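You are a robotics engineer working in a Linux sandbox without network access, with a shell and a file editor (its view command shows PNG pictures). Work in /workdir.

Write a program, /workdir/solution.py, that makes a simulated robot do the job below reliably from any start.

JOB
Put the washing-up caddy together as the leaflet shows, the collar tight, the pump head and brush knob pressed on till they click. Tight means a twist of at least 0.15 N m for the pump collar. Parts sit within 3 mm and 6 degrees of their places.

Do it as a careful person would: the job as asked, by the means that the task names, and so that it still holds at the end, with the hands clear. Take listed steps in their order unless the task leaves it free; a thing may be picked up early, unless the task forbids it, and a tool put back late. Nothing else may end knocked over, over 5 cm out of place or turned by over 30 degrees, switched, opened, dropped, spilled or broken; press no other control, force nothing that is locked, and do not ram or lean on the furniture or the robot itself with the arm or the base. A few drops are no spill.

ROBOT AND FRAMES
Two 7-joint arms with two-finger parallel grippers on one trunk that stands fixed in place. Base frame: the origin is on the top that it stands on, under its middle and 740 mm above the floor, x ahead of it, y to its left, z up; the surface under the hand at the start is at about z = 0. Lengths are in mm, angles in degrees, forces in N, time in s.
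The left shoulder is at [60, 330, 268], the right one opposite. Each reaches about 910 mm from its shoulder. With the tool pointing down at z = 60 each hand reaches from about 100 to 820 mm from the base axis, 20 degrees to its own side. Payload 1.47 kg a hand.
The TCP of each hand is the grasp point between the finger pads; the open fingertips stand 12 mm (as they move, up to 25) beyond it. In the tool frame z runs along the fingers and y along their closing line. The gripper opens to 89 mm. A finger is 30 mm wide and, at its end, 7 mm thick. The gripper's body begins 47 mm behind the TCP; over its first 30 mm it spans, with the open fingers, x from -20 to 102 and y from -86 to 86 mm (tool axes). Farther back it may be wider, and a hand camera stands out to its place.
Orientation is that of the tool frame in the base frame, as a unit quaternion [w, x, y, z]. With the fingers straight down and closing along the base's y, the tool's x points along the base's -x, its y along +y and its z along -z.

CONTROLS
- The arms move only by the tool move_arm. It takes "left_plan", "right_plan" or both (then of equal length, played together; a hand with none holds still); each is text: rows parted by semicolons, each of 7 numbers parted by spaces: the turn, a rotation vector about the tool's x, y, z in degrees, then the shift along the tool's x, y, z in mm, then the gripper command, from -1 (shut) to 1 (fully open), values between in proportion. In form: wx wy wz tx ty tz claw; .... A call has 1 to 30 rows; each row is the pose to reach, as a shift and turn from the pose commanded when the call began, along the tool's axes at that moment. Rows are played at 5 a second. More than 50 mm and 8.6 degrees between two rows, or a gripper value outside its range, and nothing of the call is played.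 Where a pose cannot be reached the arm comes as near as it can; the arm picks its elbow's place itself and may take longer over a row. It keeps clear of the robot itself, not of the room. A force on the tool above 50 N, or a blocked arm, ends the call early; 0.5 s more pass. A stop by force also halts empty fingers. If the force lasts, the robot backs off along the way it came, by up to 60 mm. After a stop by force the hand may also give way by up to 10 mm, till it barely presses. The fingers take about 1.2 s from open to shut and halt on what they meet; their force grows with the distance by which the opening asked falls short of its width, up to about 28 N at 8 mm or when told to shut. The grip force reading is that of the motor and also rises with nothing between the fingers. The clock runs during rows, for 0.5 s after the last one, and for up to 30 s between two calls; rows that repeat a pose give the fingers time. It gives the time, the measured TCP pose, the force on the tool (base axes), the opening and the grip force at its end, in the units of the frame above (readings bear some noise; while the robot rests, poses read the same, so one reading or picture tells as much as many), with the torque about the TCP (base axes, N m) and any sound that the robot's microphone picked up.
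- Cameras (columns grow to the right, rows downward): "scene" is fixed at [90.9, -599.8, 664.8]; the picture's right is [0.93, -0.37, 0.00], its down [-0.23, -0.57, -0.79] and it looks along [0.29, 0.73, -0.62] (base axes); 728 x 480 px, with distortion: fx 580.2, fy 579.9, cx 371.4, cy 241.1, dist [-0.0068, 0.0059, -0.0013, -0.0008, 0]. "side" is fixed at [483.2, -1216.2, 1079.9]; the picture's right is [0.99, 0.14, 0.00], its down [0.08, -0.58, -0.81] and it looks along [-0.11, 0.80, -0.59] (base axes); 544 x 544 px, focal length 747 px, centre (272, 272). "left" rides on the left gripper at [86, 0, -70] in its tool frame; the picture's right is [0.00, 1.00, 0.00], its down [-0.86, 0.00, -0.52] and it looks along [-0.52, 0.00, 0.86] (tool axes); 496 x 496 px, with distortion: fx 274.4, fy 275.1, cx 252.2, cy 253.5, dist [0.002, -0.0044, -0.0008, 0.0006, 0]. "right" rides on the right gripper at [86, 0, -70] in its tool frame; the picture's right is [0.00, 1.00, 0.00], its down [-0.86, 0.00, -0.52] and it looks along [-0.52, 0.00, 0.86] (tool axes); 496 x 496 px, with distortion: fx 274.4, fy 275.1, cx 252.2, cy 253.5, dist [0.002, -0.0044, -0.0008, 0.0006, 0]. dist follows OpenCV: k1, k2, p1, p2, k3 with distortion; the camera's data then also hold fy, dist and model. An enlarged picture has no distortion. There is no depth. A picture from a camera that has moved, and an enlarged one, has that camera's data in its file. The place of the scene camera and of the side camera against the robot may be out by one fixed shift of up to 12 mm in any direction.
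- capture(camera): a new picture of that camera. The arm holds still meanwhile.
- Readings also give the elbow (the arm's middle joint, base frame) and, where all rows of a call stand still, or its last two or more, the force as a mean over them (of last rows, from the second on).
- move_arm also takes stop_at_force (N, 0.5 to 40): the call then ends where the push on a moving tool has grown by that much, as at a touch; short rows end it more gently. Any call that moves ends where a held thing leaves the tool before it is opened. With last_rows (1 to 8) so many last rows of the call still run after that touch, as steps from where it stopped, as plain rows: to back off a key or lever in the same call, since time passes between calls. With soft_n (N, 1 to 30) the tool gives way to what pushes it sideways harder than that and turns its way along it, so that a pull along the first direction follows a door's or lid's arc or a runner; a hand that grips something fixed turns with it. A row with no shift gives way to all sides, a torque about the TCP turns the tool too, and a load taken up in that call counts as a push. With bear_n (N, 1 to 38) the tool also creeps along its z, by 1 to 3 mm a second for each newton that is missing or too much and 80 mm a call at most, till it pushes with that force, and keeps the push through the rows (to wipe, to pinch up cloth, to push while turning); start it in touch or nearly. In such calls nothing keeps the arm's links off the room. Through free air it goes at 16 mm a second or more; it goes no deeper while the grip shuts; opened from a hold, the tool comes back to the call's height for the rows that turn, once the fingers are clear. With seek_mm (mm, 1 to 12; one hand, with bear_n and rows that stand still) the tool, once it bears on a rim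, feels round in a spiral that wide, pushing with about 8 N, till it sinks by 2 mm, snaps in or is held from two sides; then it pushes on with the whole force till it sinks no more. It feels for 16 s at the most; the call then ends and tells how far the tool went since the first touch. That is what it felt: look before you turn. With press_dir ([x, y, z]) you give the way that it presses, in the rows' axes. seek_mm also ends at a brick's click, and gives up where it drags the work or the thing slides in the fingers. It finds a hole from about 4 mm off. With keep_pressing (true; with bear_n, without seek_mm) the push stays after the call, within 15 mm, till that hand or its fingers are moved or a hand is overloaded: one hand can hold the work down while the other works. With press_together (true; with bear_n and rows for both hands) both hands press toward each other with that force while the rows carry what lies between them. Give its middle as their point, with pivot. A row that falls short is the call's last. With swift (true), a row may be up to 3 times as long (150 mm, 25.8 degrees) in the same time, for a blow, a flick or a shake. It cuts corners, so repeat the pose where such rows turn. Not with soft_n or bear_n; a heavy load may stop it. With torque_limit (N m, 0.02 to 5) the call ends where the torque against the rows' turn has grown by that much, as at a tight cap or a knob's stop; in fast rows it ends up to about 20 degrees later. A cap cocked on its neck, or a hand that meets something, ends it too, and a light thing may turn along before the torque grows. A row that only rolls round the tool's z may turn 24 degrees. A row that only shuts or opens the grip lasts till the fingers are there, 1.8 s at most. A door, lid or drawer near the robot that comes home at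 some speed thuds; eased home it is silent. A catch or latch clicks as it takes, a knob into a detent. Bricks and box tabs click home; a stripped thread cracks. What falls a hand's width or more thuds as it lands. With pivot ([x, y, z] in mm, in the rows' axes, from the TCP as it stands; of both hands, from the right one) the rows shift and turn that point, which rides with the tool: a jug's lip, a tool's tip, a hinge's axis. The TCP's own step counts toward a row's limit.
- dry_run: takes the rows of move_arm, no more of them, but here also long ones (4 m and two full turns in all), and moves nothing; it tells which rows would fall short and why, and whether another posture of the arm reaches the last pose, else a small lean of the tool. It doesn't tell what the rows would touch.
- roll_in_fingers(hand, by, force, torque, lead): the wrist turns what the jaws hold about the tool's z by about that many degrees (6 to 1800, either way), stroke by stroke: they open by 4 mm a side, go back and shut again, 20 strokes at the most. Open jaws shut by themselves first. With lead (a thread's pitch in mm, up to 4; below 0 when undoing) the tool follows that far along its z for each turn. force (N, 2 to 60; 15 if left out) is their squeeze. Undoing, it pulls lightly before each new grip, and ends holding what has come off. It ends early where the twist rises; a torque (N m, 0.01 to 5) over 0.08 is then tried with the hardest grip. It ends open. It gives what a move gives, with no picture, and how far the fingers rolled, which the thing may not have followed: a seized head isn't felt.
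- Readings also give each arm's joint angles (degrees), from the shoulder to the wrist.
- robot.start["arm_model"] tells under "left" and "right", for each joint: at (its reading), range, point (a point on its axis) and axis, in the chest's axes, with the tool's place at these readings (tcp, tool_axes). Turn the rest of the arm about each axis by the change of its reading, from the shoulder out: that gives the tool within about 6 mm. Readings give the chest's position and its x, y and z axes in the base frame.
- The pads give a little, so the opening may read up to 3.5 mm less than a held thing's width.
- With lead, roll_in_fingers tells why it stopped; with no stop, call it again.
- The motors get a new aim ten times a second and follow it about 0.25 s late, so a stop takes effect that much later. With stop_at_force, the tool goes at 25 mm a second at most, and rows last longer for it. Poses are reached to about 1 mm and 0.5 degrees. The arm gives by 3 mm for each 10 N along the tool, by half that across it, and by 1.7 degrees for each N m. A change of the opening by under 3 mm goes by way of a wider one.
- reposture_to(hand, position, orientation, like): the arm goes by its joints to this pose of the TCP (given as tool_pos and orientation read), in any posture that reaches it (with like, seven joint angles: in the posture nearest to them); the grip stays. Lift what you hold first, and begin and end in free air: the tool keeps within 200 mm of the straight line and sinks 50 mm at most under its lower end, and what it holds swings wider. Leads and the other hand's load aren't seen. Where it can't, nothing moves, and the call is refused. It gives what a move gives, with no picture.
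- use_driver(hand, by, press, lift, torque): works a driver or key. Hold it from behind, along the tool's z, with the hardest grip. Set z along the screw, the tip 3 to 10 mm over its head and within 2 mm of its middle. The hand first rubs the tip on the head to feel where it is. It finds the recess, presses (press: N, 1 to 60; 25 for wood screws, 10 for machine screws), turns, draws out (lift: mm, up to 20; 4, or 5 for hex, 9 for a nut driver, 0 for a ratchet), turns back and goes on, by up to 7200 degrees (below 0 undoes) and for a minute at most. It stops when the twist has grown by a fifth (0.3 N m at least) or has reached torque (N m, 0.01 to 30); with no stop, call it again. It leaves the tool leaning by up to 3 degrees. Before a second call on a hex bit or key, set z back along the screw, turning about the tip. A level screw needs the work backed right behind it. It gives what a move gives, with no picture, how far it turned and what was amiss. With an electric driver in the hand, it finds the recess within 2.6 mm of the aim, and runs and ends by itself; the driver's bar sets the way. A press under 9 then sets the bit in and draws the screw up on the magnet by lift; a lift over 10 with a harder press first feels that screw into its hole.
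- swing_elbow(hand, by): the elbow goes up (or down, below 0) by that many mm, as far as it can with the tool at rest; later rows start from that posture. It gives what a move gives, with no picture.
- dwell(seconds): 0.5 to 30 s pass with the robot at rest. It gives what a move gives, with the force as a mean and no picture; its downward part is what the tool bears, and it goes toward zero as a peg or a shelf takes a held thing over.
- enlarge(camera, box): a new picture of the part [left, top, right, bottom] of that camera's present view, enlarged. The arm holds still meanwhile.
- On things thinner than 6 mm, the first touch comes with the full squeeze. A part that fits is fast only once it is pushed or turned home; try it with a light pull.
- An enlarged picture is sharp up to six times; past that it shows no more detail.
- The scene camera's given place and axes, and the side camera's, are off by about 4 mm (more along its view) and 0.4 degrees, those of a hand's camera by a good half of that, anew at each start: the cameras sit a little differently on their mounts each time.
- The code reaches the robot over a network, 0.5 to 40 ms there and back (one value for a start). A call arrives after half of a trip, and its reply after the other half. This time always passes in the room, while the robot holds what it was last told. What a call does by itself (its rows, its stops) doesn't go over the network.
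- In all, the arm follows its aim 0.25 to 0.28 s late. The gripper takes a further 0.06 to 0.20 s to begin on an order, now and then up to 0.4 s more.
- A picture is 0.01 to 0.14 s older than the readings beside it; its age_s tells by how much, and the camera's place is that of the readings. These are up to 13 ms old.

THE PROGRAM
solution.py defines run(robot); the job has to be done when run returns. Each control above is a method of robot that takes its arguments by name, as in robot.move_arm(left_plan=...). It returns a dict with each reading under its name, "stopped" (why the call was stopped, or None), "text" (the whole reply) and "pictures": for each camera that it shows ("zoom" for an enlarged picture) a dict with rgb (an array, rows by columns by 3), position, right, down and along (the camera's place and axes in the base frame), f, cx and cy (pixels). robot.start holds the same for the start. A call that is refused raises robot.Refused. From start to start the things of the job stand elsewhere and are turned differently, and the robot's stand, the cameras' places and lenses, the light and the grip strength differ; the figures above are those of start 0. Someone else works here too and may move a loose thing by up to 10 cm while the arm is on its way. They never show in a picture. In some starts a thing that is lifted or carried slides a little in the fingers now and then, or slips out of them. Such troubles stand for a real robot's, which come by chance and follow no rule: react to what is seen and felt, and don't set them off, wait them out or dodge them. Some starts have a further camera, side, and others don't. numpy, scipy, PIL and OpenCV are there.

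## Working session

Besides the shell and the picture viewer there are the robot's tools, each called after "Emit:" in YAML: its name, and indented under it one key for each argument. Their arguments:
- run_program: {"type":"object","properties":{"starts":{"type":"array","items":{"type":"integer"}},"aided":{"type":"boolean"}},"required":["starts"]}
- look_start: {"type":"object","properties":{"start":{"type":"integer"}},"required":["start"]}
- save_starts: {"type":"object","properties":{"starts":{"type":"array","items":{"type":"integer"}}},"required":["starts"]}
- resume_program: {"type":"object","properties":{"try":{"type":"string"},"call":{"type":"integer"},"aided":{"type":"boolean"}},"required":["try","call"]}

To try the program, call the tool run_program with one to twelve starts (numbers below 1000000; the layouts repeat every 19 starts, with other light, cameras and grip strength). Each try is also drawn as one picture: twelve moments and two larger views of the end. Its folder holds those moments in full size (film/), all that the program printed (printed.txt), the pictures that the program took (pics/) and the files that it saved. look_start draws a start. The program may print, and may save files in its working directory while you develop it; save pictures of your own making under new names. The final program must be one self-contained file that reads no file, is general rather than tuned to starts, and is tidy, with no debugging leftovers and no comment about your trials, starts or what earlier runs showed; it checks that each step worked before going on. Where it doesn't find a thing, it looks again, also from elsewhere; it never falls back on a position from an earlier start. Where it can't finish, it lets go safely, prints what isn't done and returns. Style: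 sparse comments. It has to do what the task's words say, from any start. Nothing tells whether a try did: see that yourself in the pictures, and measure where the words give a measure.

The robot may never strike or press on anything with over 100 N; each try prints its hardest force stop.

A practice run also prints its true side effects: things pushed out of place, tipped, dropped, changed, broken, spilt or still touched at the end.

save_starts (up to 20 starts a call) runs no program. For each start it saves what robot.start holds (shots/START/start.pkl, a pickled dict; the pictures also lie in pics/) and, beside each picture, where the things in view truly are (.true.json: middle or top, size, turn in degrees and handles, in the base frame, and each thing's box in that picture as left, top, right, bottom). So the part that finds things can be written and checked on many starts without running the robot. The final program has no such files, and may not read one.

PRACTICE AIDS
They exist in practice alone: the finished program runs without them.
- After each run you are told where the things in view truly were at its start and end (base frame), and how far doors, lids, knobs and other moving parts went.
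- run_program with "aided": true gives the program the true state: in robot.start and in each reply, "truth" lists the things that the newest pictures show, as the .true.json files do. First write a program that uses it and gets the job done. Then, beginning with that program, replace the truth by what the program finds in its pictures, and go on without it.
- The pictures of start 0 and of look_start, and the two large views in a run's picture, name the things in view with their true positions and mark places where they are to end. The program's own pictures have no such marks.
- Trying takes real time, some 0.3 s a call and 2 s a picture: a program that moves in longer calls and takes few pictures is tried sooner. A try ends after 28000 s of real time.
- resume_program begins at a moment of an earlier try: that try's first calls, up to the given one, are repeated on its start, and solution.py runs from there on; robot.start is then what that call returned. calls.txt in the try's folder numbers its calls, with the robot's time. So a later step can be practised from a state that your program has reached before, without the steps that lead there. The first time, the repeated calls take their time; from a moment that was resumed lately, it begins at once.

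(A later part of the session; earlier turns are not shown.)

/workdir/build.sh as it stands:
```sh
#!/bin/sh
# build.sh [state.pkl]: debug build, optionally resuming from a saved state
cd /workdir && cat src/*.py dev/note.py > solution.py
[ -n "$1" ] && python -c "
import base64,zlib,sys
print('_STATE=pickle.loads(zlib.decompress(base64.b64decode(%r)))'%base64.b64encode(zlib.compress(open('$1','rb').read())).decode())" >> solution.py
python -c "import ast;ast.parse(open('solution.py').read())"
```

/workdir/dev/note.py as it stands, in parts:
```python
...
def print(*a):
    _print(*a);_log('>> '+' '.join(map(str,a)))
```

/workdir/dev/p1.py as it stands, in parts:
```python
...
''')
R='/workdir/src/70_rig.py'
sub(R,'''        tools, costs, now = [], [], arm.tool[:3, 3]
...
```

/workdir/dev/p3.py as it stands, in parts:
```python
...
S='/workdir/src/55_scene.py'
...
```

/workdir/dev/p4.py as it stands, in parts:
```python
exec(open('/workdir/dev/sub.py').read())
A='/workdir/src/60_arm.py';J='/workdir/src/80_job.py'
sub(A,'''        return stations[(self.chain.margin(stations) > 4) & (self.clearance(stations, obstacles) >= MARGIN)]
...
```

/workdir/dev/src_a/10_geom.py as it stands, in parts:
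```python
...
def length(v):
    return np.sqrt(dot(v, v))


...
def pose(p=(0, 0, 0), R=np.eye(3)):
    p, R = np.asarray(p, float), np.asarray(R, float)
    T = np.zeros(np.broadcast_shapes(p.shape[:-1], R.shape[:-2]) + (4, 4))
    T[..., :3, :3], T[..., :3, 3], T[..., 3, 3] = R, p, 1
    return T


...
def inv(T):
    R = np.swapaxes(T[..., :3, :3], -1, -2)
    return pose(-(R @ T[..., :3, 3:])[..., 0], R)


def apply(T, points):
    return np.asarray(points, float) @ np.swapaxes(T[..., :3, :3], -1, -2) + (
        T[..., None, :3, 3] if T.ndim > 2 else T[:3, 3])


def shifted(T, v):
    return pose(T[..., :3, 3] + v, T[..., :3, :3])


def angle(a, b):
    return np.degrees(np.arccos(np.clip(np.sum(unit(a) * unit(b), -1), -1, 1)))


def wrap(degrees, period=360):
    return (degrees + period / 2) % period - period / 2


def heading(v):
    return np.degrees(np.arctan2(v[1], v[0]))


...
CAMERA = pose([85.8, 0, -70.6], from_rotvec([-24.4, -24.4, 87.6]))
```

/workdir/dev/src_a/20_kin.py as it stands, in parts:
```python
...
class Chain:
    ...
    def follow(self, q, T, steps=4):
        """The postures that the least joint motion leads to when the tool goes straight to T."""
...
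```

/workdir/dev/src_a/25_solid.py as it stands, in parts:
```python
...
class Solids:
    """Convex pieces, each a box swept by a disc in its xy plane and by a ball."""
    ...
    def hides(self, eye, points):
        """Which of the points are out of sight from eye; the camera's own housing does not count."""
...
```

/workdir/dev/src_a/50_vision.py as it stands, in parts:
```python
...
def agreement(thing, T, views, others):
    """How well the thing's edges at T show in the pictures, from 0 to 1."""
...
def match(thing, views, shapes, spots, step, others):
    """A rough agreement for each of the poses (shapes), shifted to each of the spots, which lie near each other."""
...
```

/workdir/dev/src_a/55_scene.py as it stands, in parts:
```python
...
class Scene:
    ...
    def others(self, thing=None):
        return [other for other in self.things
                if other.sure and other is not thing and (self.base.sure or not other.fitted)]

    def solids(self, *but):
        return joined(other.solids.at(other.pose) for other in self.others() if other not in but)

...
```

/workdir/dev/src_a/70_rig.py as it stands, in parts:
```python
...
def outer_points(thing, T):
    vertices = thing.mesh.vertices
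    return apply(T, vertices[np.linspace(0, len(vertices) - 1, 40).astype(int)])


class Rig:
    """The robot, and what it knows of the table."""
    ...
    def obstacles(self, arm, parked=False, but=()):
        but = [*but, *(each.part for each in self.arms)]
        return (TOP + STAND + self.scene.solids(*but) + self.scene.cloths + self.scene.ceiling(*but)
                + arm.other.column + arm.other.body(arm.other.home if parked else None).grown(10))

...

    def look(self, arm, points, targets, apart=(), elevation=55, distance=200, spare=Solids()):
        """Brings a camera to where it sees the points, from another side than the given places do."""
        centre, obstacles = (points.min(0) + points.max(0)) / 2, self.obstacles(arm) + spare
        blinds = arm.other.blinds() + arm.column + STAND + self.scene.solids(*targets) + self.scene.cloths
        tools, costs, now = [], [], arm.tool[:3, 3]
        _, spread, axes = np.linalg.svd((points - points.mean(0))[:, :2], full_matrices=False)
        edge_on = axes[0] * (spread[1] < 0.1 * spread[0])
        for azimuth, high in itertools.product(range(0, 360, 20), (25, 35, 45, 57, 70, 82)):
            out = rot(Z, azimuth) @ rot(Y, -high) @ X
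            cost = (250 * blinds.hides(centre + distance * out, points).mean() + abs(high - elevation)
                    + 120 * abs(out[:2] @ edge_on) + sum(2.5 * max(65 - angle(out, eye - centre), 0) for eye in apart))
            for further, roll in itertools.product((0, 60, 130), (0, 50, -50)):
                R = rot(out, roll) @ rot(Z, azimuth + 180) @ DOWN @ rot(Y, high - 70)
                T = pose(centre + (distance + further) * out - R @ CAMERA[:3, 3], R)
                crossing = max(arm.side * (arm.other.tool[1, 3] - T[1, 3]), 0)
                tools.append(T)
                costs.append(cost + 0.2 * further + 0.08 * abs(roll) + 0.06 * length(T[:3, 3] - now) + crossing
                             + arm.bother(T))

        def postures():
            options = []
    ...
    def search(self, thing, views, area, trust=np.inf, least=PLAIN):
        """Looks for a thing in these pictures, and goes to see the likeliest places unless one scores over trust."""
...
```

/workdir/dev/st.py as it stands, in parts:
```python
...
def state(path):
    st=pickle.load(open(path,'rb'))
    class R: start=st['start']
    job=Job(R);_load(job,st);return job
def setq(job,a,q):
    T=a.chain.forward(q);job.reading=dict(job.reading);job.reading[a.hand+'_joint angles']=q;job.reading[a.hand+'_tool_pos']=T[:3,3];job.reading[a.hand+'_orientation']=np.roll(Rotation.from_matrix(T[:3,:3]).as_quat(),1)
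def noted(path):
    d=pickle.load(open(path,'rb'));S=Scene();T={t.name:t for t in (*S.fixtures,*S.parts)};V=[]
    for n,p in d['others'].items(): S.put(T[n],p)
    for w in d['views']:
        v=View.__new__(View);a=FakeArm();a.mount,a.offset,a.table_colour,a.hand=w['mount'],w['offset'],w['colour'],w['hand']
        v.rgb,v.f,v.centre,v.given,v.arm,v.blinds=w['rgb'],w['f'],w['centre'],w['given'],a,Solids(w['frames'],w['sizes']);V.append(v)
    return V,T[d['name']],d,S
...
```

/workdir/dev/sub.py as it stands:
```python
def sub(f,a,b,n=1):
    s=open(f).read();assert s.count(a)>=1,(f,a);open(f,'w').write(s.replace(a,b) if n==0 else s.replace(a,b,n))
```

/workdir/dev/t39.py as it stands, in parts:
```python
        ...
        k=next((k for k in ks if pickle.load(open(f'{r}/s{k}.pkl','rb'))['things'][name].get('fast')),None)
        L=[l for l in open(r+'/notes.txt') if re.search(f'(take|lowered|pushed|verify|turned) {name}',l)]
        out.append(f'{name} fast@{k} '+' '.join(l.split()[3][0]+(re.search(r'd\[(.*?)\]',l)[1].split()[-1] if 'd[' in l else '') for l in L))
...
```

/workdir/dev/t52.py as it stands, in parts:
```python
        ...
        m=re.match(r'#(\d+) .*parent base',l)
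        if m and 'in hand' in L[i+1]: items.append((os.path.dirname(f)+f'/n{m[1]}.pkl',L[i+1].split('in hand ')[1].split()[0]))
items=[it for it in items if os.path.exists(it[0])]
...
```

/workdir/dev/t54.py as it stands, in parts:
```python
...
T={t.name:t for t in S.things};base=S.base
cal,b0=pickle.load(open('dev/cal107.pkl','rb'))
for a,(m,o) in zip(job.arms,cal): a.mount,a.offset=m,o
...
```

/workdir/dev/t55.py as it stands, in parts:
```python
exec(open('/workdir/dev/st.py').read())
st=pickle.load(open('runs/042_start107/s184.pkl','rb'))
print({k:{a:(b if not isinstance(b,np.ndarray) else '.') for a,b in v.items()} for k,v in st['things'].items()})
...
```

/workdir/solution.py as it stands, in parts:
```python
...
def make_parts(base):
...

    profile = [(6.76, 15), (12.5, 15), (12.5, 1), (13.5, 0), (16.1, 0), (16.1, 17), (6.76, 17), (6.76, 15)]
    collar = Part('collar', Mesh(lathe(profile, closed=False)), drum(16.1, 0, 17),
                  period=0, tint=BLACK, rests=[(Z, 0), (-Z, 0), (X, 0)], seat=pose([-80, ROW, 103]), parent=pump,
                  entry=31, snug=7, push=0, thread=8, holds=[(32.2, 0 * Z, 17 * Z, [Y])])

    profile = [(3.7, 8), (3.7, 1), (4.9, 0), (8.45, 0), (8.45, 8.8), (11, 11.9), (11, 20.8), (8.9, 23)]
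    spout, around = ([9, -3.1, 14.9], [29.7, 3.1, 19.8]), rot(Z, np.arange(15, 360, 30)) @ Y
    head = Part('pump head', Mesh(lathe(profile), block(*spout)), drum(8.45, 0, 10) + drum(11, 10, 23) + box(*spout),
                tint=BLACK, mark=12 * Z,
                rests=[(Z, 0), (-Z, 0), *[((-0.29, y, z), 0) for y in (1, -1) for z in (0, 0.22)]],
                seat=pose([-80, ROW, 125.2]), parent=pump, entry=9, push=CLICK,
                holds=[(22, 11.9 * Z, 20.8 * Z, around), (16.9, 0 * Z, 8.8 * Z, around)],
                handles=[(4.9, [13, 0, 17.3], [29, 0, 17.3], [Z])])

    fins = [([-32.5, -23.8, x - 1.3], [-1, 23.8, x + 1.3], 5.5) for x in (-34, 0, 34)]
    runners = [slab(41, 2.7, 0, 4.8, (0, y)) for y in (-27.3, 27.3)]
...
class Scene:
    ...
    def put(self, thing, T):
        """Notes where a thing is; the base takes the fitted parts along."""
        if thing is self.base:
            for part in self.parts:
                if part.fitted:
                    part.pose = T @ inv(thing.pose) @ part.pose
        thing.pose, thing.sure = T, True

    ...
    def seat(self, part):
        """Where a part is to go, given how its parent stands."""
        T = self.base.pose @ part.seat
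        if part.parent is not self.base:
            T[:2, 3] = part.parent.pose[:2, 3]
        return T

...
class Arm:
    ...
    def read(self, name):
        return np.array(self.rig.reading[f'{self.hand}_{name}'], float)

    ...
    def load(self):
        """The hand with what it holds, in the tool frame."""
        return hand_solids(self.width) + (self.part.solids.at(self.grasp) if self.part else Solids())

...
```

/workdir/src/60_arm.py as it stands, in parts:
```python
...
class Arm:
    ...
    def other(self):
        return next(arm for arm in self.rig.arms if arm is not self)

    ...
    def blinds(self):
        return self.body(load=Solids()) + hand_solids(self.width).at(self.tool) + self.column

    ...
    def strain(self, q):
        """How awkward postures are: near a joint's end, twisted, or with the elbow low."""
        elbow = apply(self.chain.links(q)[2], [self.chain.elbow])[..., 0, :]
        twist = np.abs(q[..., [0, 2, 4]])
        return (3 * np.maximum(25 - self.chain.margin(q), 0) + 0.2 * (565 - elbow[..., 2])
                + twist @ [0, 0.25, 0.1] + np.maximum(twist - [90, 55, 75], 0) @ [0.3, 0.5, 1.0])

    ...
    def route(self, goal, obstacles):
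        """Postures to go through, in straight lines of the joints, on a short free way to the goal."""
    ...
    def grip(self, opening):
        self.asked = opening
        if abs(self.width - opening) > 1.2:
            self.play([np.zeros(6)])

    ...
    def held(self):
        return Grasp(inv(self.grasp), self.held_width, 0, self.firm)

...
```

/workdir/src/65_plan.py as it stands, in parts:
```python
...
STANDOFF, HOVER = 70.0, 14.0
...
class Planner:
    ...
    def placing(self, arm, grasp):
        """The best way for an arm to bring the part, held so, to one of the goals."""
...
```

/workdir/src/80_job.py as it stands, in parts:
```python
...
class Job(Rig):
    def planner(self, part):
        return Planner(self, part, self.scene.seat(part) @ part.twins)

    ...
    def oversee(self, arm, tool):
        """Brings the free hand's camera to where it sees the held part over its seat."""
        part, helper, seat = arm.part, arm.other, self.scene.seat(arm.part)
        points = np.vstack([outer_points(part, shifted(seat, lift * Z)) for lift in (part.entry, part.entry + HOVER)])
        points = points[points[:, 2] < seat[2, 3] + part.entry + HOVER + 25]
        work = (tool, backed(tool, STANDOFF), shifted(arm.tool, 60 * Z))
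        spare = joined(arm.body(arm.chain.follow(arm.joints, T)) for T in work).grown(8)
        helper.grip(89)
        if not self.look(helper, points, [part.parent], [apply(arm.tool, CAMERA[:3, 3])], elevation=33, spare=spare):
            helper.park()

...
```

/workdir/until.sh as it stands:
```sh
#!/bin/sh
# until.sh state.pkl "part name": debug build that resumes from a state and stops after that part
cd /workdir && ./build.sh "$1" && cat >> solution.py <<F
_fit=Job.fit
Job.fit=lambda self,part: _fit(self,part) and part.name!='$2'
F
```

```bash
cd /workdir && cat > dev/t56.py <<'E'
exec(open('/workdir/dev/st.py').read())
job=state('runs/042_start107/s184.pkl');S=job.scene
T={t.name:t for t in S.things}
cal,b0=pickle.load(open('dev/cal107.pkl','rb'))
S.put(S.base,b0)
h=T['pump head'];h.pose=S.seat(h)
st=pickle.load(open('runs/042_start107/s184.pkl','rb'))
for n,t in T.items(): st['things'][n]['pose']=t.pose
st['things']['pump head'].update(sure=True,fitted=True,fast=True)
arms=[]
for (d,p),(m,o) in zip(st['arms'],cal):
    d.update(mount=m,offset=o,part=None);arms.append((d,None))
st['arms']=arms
pickle.dump(st,open('dev/s107.pkl','wb'))
E
python dev/t56.py && ./until.sh dev/s107.pkl "grate" && cat >> solution.py <<'E'
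_l0=_load
def _load(job,st):
    _l0(job,st);job.reading=job.robot.start
    for a in job.arms: a.aim,a.asked=a.tool,a.width
E
sed -n 222,230p runs/041_start107/calls.txt
```

```text
222 495.2 s move_arm
223 496.4 s move_arm
224 498.7 s move_arm
225 498.7 s enlarge
226 498.7 s enlarge
227 502.8 s reposture_to
228 505.7 s reposture_to
229 507.1 s reposture_to
230 509.3 s reposture_to
```

Emit:
resume_program:
  try: "041_start107"
  call: 226

```text
start 107: the program ran to its end; ended at 642 s after 90 calls; force stops 0; side effects: none; picture: runs/043_start107/film.png
truly, at the start (base frame, mm): caddy base middle [216.0, -76.0, 18.0], turned -45.0 degrees; square soap bottle middle [135.0, 243.0, 26.0], turned -60.0 degrees; soap pump middle [351.0, 133.0, 74.0], turned -92.0 degrees; sponge grate middle [231.0, -349.0, 40.0], turned 90.0 degrees; brush head middle [305.0, -276.0, 44.0], turned -88.0 degrees; cloth rail middle [371.0, -313.0, 67.0], turned 2.0 degrees; pump collar middle [230.0, 97.0, 23.0], turned -107.0 degrees; pump head middle [278.0, 305.0, 12.0], turned 97.0 degrees; brush knob middle [334.0, -358.0, 43.0], turned -76.0 degrees; leaflet middle [540.0, -129.0, 133.0], turned -93.0 degrees; yellow baby t-shirt middle [373.0, -529.0, 23.0], its own corners (two of the hem, then the upper outer ends) [[429.0, -578.0, 35.0], [277.0, -580.0, 2.0], [359.0, -434.0, 1.0], [448.0, -561.0, 27.0]], the middle of its top edge [440.0, -575.0, 2.0], 25% lying open; pump packing middle [297.0, 174.0, 24.0], turned -92.0 degrees; rail packing middle [291.0, -316.0, 12.0], turned -88.0 degrees
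truly, at the end (base frame, mm): caddy base middle [216.0, -76.0, 18.0], turned -45.0 degrees; square soap bottle middle [152.0, -26.0, 59.0], turned -45.0 degrees; soap pump middle [152.0, -26.0, 77.0], turned -127.0 degrees; sponge grate middle [210.0, -82.0, 37.0], turned 135.0 degrees; brush head middle [305.0, -276.0, 44.0], turned -88.0 degrees; cloth rail middle [371.0, -313.0, 67.0], turned 2.0 degrees; pump collar middle [152.0, -26.0, 103.0], turned -179.0 degrees; pump head middle [159.0, -33.0, 136.0], turned -44.0 degrees; brush knob middle [334.0, -358.0, 43.0], turned -76.0 degrees; yellow baby t-shirt middle [373.0, -529.0, 23.0], its own corners (two of the hem, then the upper outer ends) [[429.0, -578.0, 35.0], [277.0, -580.0, 2.0], [359.0, -434.0, 1.0], [448.0, -561.0, 27.0]], the middle of its top edge [440.0, -575.0, 2.0], 25% lying open; red baby t-shirt middle [373.0, 417.0, 20.0], its own corners (two of the hem, then the upper outer ends) [[329.0, 438.0, 1.0], [361.0, 434.0, 2.0], [311.0, 447.0, 3.0], [404.0, 363.0, 1.0]], the middle of its top edge [380.0, 486.0, 2.0], 28% lying open; rail packing middle [291.0, -316.0, 12.0], turned -88.0 degrees
Not done: brush head, knob, rail
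```

```bash
cd /workdir && cat runs/043_start107/notes.txt; k=$(grep "parent base" runs/043_start107/notes.txt | head -1 | sed -E 's/#([0-9]+).*/\1/'); python dev/st.py 043_start107 $k; cat > dev/t57.py <<'E'
exec(open('/workdir/dev/st.py').read())
V,base,d,S=noted(sys.argv[1]);O=S.others(base);B=d['T']
for vs in(V[:2],V[2:],V): print(np.array([100*agreement(base,B@pose([x,0,0]),vs,O) for x in np.arange(-12,12.1,1)]).round().astype(int))
E
python dev/t57.py runs/043_start107/n$k.pkl
```

```text
#0 c184 623s pick grate 26.55 [ 260.  -349.5  128.9] z[-26   0 -97] x-180 right w2.6 tilt15 c126
#1 c192 642s take grate 0.72 [ 231.8 -348.7   24. ] z[  0   0 100] x90
#2 c204 670s parent base 0.58 d[ 0.8 -0.7  0. ] r[-0. -0.  0.]
#3 c204 670s in hand grate 0.55 d[ 1.   0.9 -1. ] r[ 2.5 -2.5  0. ]
#4 c206 676s lowered grate 14.31 d[ 0.1 -0.  14.3] r[0.1 0.1 0. ] 
#5 c208 681s lowered grate 14.21 d[ 0.4  0.1 14.2] r[0.  0.1 0. ] 
#6 c210 686s lowered grate 14.21 d[ 0.4 -0.3 14.2] r[0.2 0.  0. ] 
#7 c212 691s lowered grate 11.01 d[-0.6  0.6 11. ] r[0.1 0.2 0. ] 
#8 c214 696s lowered grate 11.31 d[-1.  -0.7 11.3] r[0.2 0.2 0. ] 
#9 c216 702s lowered grate 11.11 d[ 0.5  0.8 11.1] r[0.  0.1 0. ] 
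#10 c218 707s lowered grate 11.01 d[-1.5 -0.6 11. ] r[0.1 0.2 0. ] 
#11 c220 713s lowered grate 11.31 d[-0.  -0.  11.3] r[-0.   0.2  0.2] 
#12 c225 719s parent base 0.64 d[-0.5  0.1  0. ] r[-0. -0.  0.]
#13 c225 719s in hand grate 0.55 d[-1.1 -1.1  1.5] r[-4.1  4.1 -0. ]
#14 c237 754s search grate 0.68 [ 242.8 -478.    -0. ] z[  0   0 100] x135
#15 c242 776s confirm grate 0.67 [ 242.3 -478.5   -0. ] z[  0   0 100] x135
#16 c242 777s pick grate 32.33 [ 266.1 -502.7  114. ] z[   0    0 -100] x45 right w2.6 tilt0 c76
#17 c246 796s take grate 0.70 [ 243.1 -478.6   -0. ] z[  0   0 100] x135
#18 c262 835s parent base 0.70 d[0.1 0.8 0. ] r[-0. -0.  0.]
#19 c262 835s in hand grate 0.67 d[ 0.4 -0.2 -1. ] r[ 0.3 -0.3  0. ]
#20 c264 844s lowered grate -0.95 d[ 0.8  0.2 -0.9] r[ 0.1 -0.1  0.1] 
#21 c268 852s verify grate 0.69 d[ 0.7  0.6 -0.4] r[ 0.4 -0.5  0.3]
>> Not done: brush head, knob, rail
[39 37 36 41 43 47 50 50 47 46 46 49 47 47 48 42 39 37 39 44 41 39 41 45 43]
[44 42 41 44 44 45 46 46 45 47 55 63 60 53 49 43 38 36 37 42 43 44 45 45 45]
[44 42 41 45 46 48 50 50 48 49 55 61 58 54 51 45 40 38 40 45 44 44 46 47 46]
```

View /workdir/v/n.png

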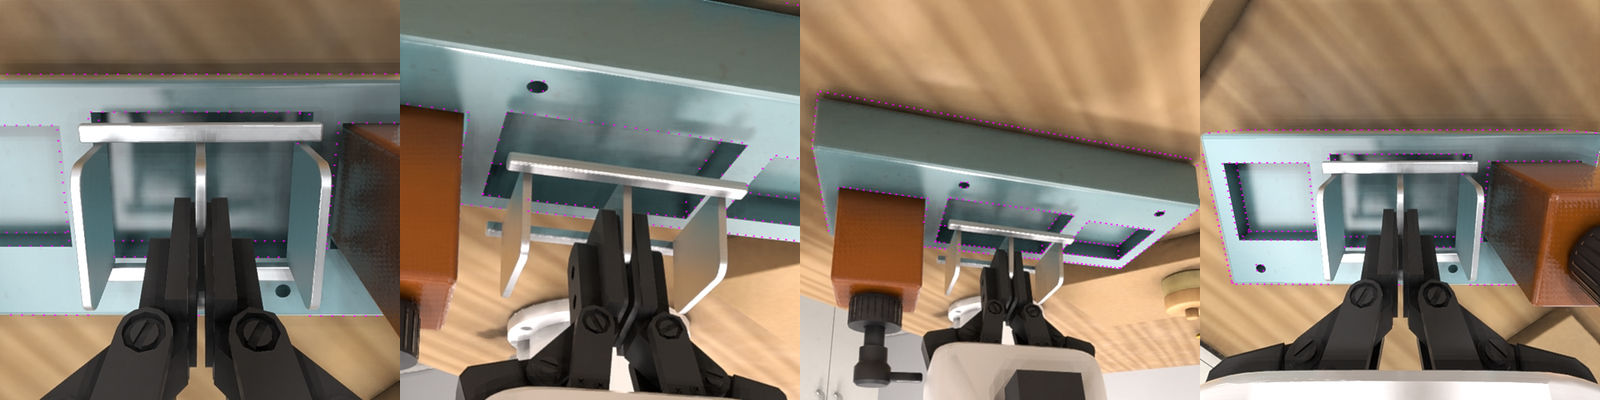

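```bash
cd /workdir && cat > dev/t58.py <<'E'
exec(open('/workdir/dev/st.py').read())
import re
for f in sorted(glob.glob('runs/03[1-9]*/notes.txt')+glob.glob('runs/04[23]*/notes.txt')):
    L=open(f).read().split('\n')
    for i,l in enumerate(L):
        m=re.match(r'#(\d+) .*in hand grate ([\d.]+) d\[(.*?)\] r\[(.*?)\]',l)
        if m and 'parent' in L[i-1]:
            n=0
            while re.search('lowered|pushed',L[i+1+n]): n+=1
            p=os.path.dirname(f)+f'/n{m[1]}.pkl';s=''
            if os.path.exists(p):
                d=pickle.load(open(p,'rb'));T=d['T'];e=[apply(inv(T),w['given'][:3,3])-15*Z for w in d['views']]
                tool=d['views'][0]['given']@inv(CAMERA)
                s=' '.join(f'az{heading(x):5.0f} el{90-angle(x,Z):3.0f} d{length(x):4.0f}' for x in e)+f' tilt{angle(tool[:3,2],-Z):3.0f} x{abs(apply(inv(T),tool[:3,3]+25*tool[:3,2])[0]):3.0f}'
            print(f[5:18],m[2],'d',np.linalg.norm(np.array(m[3].split(),float)).round(1),'r',np.linalg.norm(np.array(m[4].split(),float)).round(1),'pecks',n,s,re.sub(r'#\d+ c\d+ \d+s ','',L[i+1+n])[:18])
E
python dev/t58.py
```

```text
031_start11/n 0.69 d 0.8 r 0.3 pecks 1 az   69 el 47 d 137 az -163 el 56 d 319 tilt  0 x 33 verify grate 0.71 
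031_start13/n 0.65 d 1.4 r 0.5 pecks 1 az -111 el 47 d 137 az  118 el 23 d 257 tilt  0 x 34 verify grate 0.63 
031_start15/n 0.63 d 0.6 r 0.5 pecks 7 az  -69 el 46 d 135 az -117 el 22 d 255 tilt  0 x 34 verify grate 0.61 
031_start3/no 0.58 d 13.3 r 1.5 pecks 0 az  -69 el 49 d 145 az -149 el 34 d 262 tilt  0 x 34 parent base 0.62 d
031_start3/no 0.48 d 1.1 r 0.5 pecks 13 az  -69 el 49 d 146 az    9 el 23 d 255 tilt  1 x 34 verify grate 0.70 
031_start31/n 0.71 d 0.9 r 0.6 pecks 3 az -112 el 48 d 135 az   27 el 56 d 320 tilt  0 x 34 verify grate 0.69 
031_start4/no 0.68 d 6.7 r 0.6 pecks 0 az  -69 el 48 d 140 az -158 el 33 d 257 tilt  0 x 34 parent base 0.59 d
031_start4/no 0.69 d 1.1 r 0.9 pecks 1 az  -68 el 49 d 141 az -159 el 33 d 254 tilt  1 x 35 verify grate 0.73 
031_start9/no 0.66 d 0.9 r 0.5 pecks 1 az   68 el 47 d 136 az  -30 el 22 d 256 tilt  0 x 35 verify grate 0.71 
032_start38/n 0.63 d 0.6 r 0.0 pecks 2 az  -69 el 47 d 134 az  109 el 33 d 251 tilt  0 x 34 verify grate 0.32 
032_start38/n 0.59 d 1.4 r 1.4 pecks 2 az  -90 el  5 d 121 az  108 el 31 d 192 tilt 45 x  1 verify grate 0.49 
032_start39/n 0.63 d 0.6 r 0.2 pecks 1 az  -69 el 47 d 136 az  150 el 44 d 249 tilt  0 x 34 verify grate 0.62 
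032_start40/n 0.66 d 1.3 r 0.6 pecks 1 az   68 el 48 d 136 az -112 el 32 d 253 tilt  0 x 34 verify grate 0.68 
032_start41/n 0.69 d 1.7 r 1.1 pecks 1 az -113 el 48 d 134 az  109 el 21 d 257 tilt  0 x 34 verify grate 0.67 
032_start42/n 0.66 d 1.9 r 0.7 pecks 1 az  -68 el 48 d 136 az -158 el 33 d 255 tilt  0 x 35 verify grate 0.68 
032_start43/n 0.63 d 4.5 r 2.1 pecks 0 az  -70 el 46 d 137 az   79 el 25 d 257 tilt  0 x 33 parent base 0.50 d
032_start43/n 0.68 d 1.9 r 1.0 pecks 1 az  -69 el 47 d 139 az   79 el 22 d 254 tilt  2 x 34 verify grate 0.66 
033_start45/n 0.59 d 1.9 r 0.1 pecks 4 az   90 el  4 d 124 az  -94 el 32 d 192 tilt 45 x  0 verify grate 0.57 
033_start46/n 0.66 d 0.7 r 0.8 pecks 1 az -113 el 48 d 130 az  -37 el 33 d 251 tilt  0 x 34 verify grate 0.66 
033_start47/n 0.62 d 1.2 r 0.8 pecks 1 az   69 el 48 d 136 az -109 el 32 d 255 tilt  0 x 33 verify grate 0.62 
033_start48/n 0.68 d 0.3 r 0.0 pecks 1 az -112 el 47 d 136 az   24 el 55 d 319 tilt  0 x 35 verify grate 0.67 
033_start49/n 0.71 d 1.2 r 1.0 pecks 2 az   68 el 47 d 136 az -164 el 56 d 321 tilt  0 x 35 verify grate 0.74 
034_start50/n 0.65 d 1.5 r 0.1 pecks 1 az -112 el 48 d 136 az   25 el 56 d 319 tilt  0 x 34 verify grate 0.66 
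034_start51/n 0.66 d 1.4 r 0.4 pecks 1 az   67 el 48 d 135 az  -63 el 22 d 258 tilt  0 x 35 verify grate 0.62 
034_start52/n 0.62 d 0.9 r 0.6 pecks 1 az  -69 el 46 d 135 az   67 el 23 d 255 tilt  0 x 34 verify grate 0.60 
034_start53/n 0.68 d 1.0 r 0.8 pecks 1 az  -68 el 46 d 135 az -118 el 22 d 254 tilt  0 x 34 verify grate 0.67 
034_start54/n 0.67 d 1.5 r 0.2 pecks 1 az  -68 el 46 d 135 az -154 el 33 d 253 tilt  0 x 35 verify grate 0.68 
034_start55/n 0.60 d 1.7 r 0.4 pecks 1 az  -69 el 46 d 135 az   56 el 23 d 254 tilt  0 x 34 verify grate 0.62 
035_start56/n 0.65 d 1.3 r 0.5 pecks 1 az  -68 el 47 d 137 az  112 el 33 d 250 tilt  0 x 34 verify grate 0.60 
035_start57/n 0.58 d 1.9 r 3.0 pecks 7 az  -70 el 44 d 133 az  109 el 35 d 252 tilt  0 x 34 verify grate 0.56 
035_start58/n 0.60 d 0.8 r 0.2 pecks 2 az -112 el 47 d 136 az   30 el 43 d 250 tilt  0 x 35 verify grate 0.61 
035_start59/n 0.51 d 4.1 r 6.7 pecks 0 az   64 el 55 d 138 az -111 el 27 d 257 tilt  0 x 34 parent base 0.53 d
035_start59/n 0.56 d 2.1 r 5.8 pecks 0 az   67 el 50 d 140 az -114 el 28 d 256 tilt  7 x 35 parent base 0.55 d
035_start59/n 0.64 d 0.5 r 0.5 pecks 1 az   67 el 50 d 140 az -113 el 32 d 254 tilt  1 x 34 verify grate 0.61 
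035_start60/n 0.71 d 0.5 r 0.0 pecks 1 az  -68 el 47 d 136 az -150 el 32 d 255 tilt  0 x 35 verify grate 0.69 
035_start61/n 0.70 d 1.3 r 0.3 pecks 1 az  -68 el 48 d 134 az -158 el 33 d 253 tilt  0 x 34 verify grate 0.72 
036_start63/n 0.64 d 6.6 r 1.1 pecks 0 az -112 el 47 d 140 az  146 el 24 d 258 tilt  0 x 34 parent base 0.56 d
036_start63/n 0.64 d 0.1 r 0.4 pecks 1 az -112 el 48 d 140 az  146 el 22 d 256 tilt  1 x 34 verify grate 0.64 
036_start64/n 0.65 d 0.6 r 0.5 pecks 1 az -112 el 48 d 135 az  106 el 22 d 256 tilt  0 x 34 verify grate 0.61 
036_start65/n 0.62 d 1.7 r 0.0 pecks 8 az  -68 el 47 d 138 az    2 el 22 d 255 tilt  0 x 35 parent base 0.56 d
036_start65/n 0.60 d 1.2 r 0.1 pecks 7 az  -68 el 47 d 137 az    2 el 22 d 252 tilt  0 x 35 verify grate 0.70 
036_start66/n 0.70 d 1.4 r 0.5 pecks 1 az   68 el 47 d 136 az  -30 el 22 d 256 tilt  0 x 34 verify grate 0.70 
042_start126/ 0.68 d 3.6 r 2.8 pecks 1 az   90 el 68 d 129 az  -75 el 21 d 325 tilt 15 x  0 verify grate 0.73 
043_start107/ 0.55 d 1.7 r 3.5 pecks 8 az   90 el 68 d 126 az  -75 el 20 d 322 tilt 15 x  0 parent base 0.64 d
043_start107/ 0.55 d 2.2 r 5.8 pecks 0 az   90 el 62 d 124 az  -74 el 28 d 322 tilt 19 x  0 search grate 0.68 
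043_start107/ 0.67 d 1.1 r 0.4 pecks 1 az -111 el 47 d 137 az   26 el 56 d 320 tilt  0 x 34 verify grate 0.69 
```

```bash
cd /workdir && cat > /tmp/e.py <<'E'
exec(open('dev/sub.py').read())
sub('src/70_rig.py','''distance=200, spare=Solids()):
        """Brings a camera to where it sees the points, from another side than the given places do."""''','''distance=200, spare=Solids(), poor=()):
        """Brings a camera to where it sees the points, away from the given places and from the poor headings."""''')
sub('src/70_rig.py',"""sum(2.5 * max(65 - angle(out, eye - centre), 0) for eye in apart))
""","""sum(2.5 * max(65 - angle(out, eye - centre), 0) for eye in apart)
                    + sum(1.5 * max(35 - abs(wrap(azimuth - side)), 0) for side in poor))
""")
sub('src/80_job.py',"""        helper.grip(89)
        if not self.look(helper, points, [part.parent], [apply(arm.tool, CAMERA[:3, 3])], elevation=33, spare=spare):
""","""        # Flat faces are measured badly from square on, and from straight across the other camera.
        eye = apply(arm.tool, CAMERA[:3, 3])
        poor = part.flat * [heading(seat[:3, 3] - eye), *heading(seat[:3, 0]) + np.arange(0, 360, 90)]
        helper.grip(89)
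        if not self.look(helper, points, [part.parent], [eye], elevation=33, spare=spare, poor=poor):
""")
E
python /tmp/e.py; cat > dev/t59.py <<'E'
exec(open('/workdir/dev/st.py').read())
Arm.grip=lambda s,o:None
_look=Rig.look
for run in sorted(glob.glob('runs/03[456]_*')+['runs/042_start126'])[int(sys.argv[1])::2]:
    seen=set()
    for f in sorted(glob.glob(run+'/s[0-9]*.pkl'),key=lambda f:int(f.split('/s')[-1][:-4])):
        st=pickle.load(open(f,'rb'));held=[p for d,p in st['arms'] if p]
        if held and held[0] in('grate','bottle') and held[0] not in seen:
            out=[]
            for use in(0,1):
                job=state(f);arm=next(a for a in job.arms if a.part);part=arm.part
                r=job.planner(part).placing(arm,arm.held)
                if not r: break
                seen.add(held[0])
                Arm.travel=lambda s,q,T=None:(s.route(q,job.obstacles(s)) is not None) and (setq(job,s,q) or True)
                Rig.look=lambda s,*a,poor=(),**k:_look(s,*a,poor=poor if use else (),**k)
                setq(job,arm.other,arm.other.home);setq(job,arm,arm.chain.follow(r.posture,shifted(r.grasp.tool,(part.entry+HOVER)*Z)))
                job.oversee(arm,r.grasp.tool)
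                T=shifted(job.scene.seat(part),(part.entry+HOVER)*Z);e=[apply(inv(T),apply(a.tool,CAMERA[:3,3]))-15*Z for a in(arm,arm.other)]
                P=outer_points(part,T);P=P[P[:,2]<T[2,3]+25];hid=(arm.blinds()+job.scene.solids(part,job.scene.base)).hides(apply(arm.other.tool,CAMERA[:3,3]),P).mean()
                out.append(' '.join(f'az{heading(x):5.0f} el{90-angle(x,Z):3.0f} d{length(x):4.0f}' for x in e[use:])+f' hid{hid:.2f} s{arm.other.strain(arm.other.joints):4.0f}')
            if out: print(run[5:],held[0],' | '.join(out),flush=True)
E
(python dev/t59.py 0 > /tmp/a.txt 2>&1 & python dev/t59.py 1 > /tmp/b.txt 2>&1; wait); cat /tmp/a.txt /tmp/b.txt | sort -k2,2 -s
```

```text
034_start50 bottle az   90 el 57 d 159 az   25 el 21 d 252 hid0.00 s  19 | az   45 el 21 d 252 hid0.00 s  11
034_start52 bottle az   90 el 57 d 159 az    7 el 21 d 252 hid0.00 s  19 | az  -53 el 31 d 249 hid0.00 s  34
034_start54 bottle az   -0 el 57 d 159 az  166 el 31 d 249 hid0.00 s  24 | az  146 el 31 d 249 hid0.00 s  78
035_start56 bottle az  180 el 35 d 143 az  -89 el 21 d 252 hid0.00 s  20 | az  -49 el 42 d 246 hid0.00 s  59
035_start58 bottle az -180 el 57 d 159 az   90 el 21 d 252 hid0.00 s  21 | az   50 el 42 d 316 hid0.00 s  58
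035_start60 bottle az    0 el 57 d 159 az  -71 el 21 d 252 hid0.00 s  23 | az -131 el 42 d 316 hid0.00 s  46
036_start62 bottle az -180 el 57 d 159 az   60 el 32 d 319 hid0.00 s  32 | az   40 el 21 d 252 hid0.00 s  43
036_start64 bottle az   90 el 57 d 159 az  -54 el 31 d 249 hid0.00 s  37 | az  -54 el 31 d 249 hid0.00 s  37
036_start66 bottle az   90 el 46 d 151 az -169 el 31 d 249 hid0.00 s  11 | az  -49 el 31 d 249 hid0.00 s  10
042_start126 bottle az   90 el 57 d 159 az   25 el 21 d 252 hid0.00 s  19 | az   45 el 21 d 252 hid0.00 s  11
034_start51 bottle az   90 el 57 d 159 az -163 el 21 d 252 hid0.00 s  22 | az -123 el 31 d 249 hid0.00 s  45
034_start53 bottle az   90 el 57 d 159 az    2 el 21 d 252 hid0.00 s  16 | az  -38 el 21 d 252 hid0.00 s  19
034_start55 bottle az    0 el 57 d 159 az  -84 el 21 d 252 hid0.00 s  33 | az  -64 el 21 d 252 hid0.00 s  37
035_start57 bottle az  -90 el 57 d 159 az  149 el 21 d 252 hid0.00 s  31 | az  149 el 21 d 252 hid0.00 s  31
035_start59 bottle az   -0 el 68 d 165 az  -93 el 32 d 319 hid0.00 s   6 | az   47 el 21 d 251 hid0.00 s  13
035_start61 bottle az   -0 el 46 d 151 az  162 el 42 d 246 hid0.00 s  24 | az  142 el 31 d 249 hid0.00 s  87
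036_start63 bottle az  -90 el 46 d 151 az   86 el 19 d 192 hid0.00 s  18 | az  146 el 31 d 249 hid0.33 s  51
036_start65 bottle az   90 el 57 d 159 az    3 el 21 d 252 hid0.00 s  17 | az   23 el 21 d 252 hid0.00 s  14
036_start67 bottle az -180 el 23 d 133 az    3 el 19 d 192 hid0.00 s  16 | az   43 el 19 d 192 hid0.00 s  23
034_start50 grate az   68 el 47 d 136 az -154 el 56 d 319 hid0.22 s  12 | az -154 el 56 d 319 hid0.22 s  12
034_start52 grate az  -68 el 47 d 135 az   67 el 22 d 255 hid0.13 s  23 | az   47 el 22 d 255 hid0.13 s  12
034_start54 grate az  -68 el 46 d 134 az -154 el 33 d 252 hid0.17 s  41 | az -134 el 22 d 255 hid0.13 s  49
035_start56 grate az  -68 el 47 d 136 az  111 el 33 d 251 hid0.09 s  48 | az  151 el 56 d 318 hid0.17 s   3
035_start58 grate az   68 el 47 d 136 az  109 el 22 d 255 hid0.00 s   7 | az -150 el 43 d 251 hid0.13 s  10
035_start60 grate az  -68 el 47 d 136 az -150 el 33 d 254 hid0.13 s  41 | az -150 el 33 d 254 hid0.13 s  41
036_start64 grate az   68 el 47 d 136 az  -54 el 22 d 257 hid0.04 s  39 | az  -54 el 22 d 257 hid0.04 s  39
036_start66 grate az   68 el 47 d 135 az  110 el 23 d 323 hid0.04 s  17 | az  -30 el 22 d 257 hid0.26 s  70
042_start126 grate az  -90 el 65 d 126 az  105 el 23 d 323 hid0.13 s  10 | az   45 el 33 d 323 hid0.22 s  13
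034_start51 grate az   68 el 47 d 135 az  -63 el 22 d 257 hid0.00 s  42 | az  -63 el 22 d 257 hid0.00 s  42
034_start53 grate az  -68 el 47 d 135 az  162 el 43 d 251 hid0.26 s  59 | az -118 el 22 d 255 hid0.04 s  57
034_start55 grate az  -68 el 47 d 135 az   56 el 22 d 255 hid0.00 s   6 | az   56 el 22 d 255 hid0.00 s   6
035_start57 grate az  -68 el 47 d 135 az  109 el 33 d 252 hid0.09 s  78 | az  149 el 43 d 250 hid0.22 s   6
035_start59 grate az   68 el 47 d 136 az -113 el 33 d 253 hid0.09 s  28 | az -153 el 43 d 251 hid0.13 s  33
035_start61 grate az  -68 el 47 d 135 az -158 el 33 d 253 hid0.17 s  32 | az -158 el 33 d 253 hid0.17 s  32
036_start63 grate az   68 el 47 d 135 az  -34 el 22 d 255 hid0.13 s   8 | az  -34 el 22 d 255 hid0.13 s   8
036_start65 grate az   68 el 47 d 136 az    3 el 22 d 255 hid0.22 s  25 | az  144 el 33 d 252 hid0.22 s  20
```

```bash
cd /workdir && python - <<'E'
import glob,re,collections
C=collections.defaultdict(list)
for f in sorted(glob.glob('runs/03[1-9]*/notes.txt')+glob.glob('runs/042*/notes.txt')):
    L=open(f).read().split('\n')
    for i,l in enumerate(L):
        m=re.match(r'#(\d+) .*in hand ([a-z ]+) ([\d.]+) d',l)
        if m and 'parent' in L[i-1]:
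            n=k=0
            while re.search('lowered|pushed',L[i+1+n]): k+='lowered' in L[i+1+n];n+=1
            C[m[2]].append(k)
for k,v in C.items(): print(k,sorted(collections.Counter(v).items()))
E
```

```text
bottle [(0, 4), (1, 39), (8, 60)]
pump [(0, 1), (1, 38)]
collar [(0, 1), (1, 30), (2, 4), (4, 1)]
pump head [(0, 3), (1, 35)]
grate [(0, 6), (1, 28), (2, 3), (4, 1), (6, 1), (7, 3), (8, 1)]
brush head [(0, 1), (1, 32), (2, 1)]
knob [(1, 34)]
rail [(0, 22), (1, 28), (2, 2), (3, 2), (8, 4)]
```

```bash
cd /workdir && cat > /tmp/e.py <<'E'
exec(open('dev/sub.py').read())
sub('src/80_job.py',"""        # Flat faces are measured badly from square on, and from straight across the other camera.
        eye = apply(arm.tool, CAMERA[:3, 3])
        poor = part.flat * [heading(""","""        # A thin plate is measured badly from square on, and from straight across the other camera.
        eye, thin = apply(arm.tool, CAMERA[:3, 3]), arm.held_width < 4
        poor = thin * [heading(""")
E
python /tmp/e.py; awk 'length>120' src/*.py; grep -n "def wrap" -A3 src/10_geom.py; ./build.sh; free -m
```

```text
81:def wrap(degrees, period=360):
82-    return (degrees + period / 2) % period - period / 2
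83-
84-
               total        used        free      shared  buff/cache   available
Mem:            3984         383        3408          13         434        3601
Swap:              0           0           0
```

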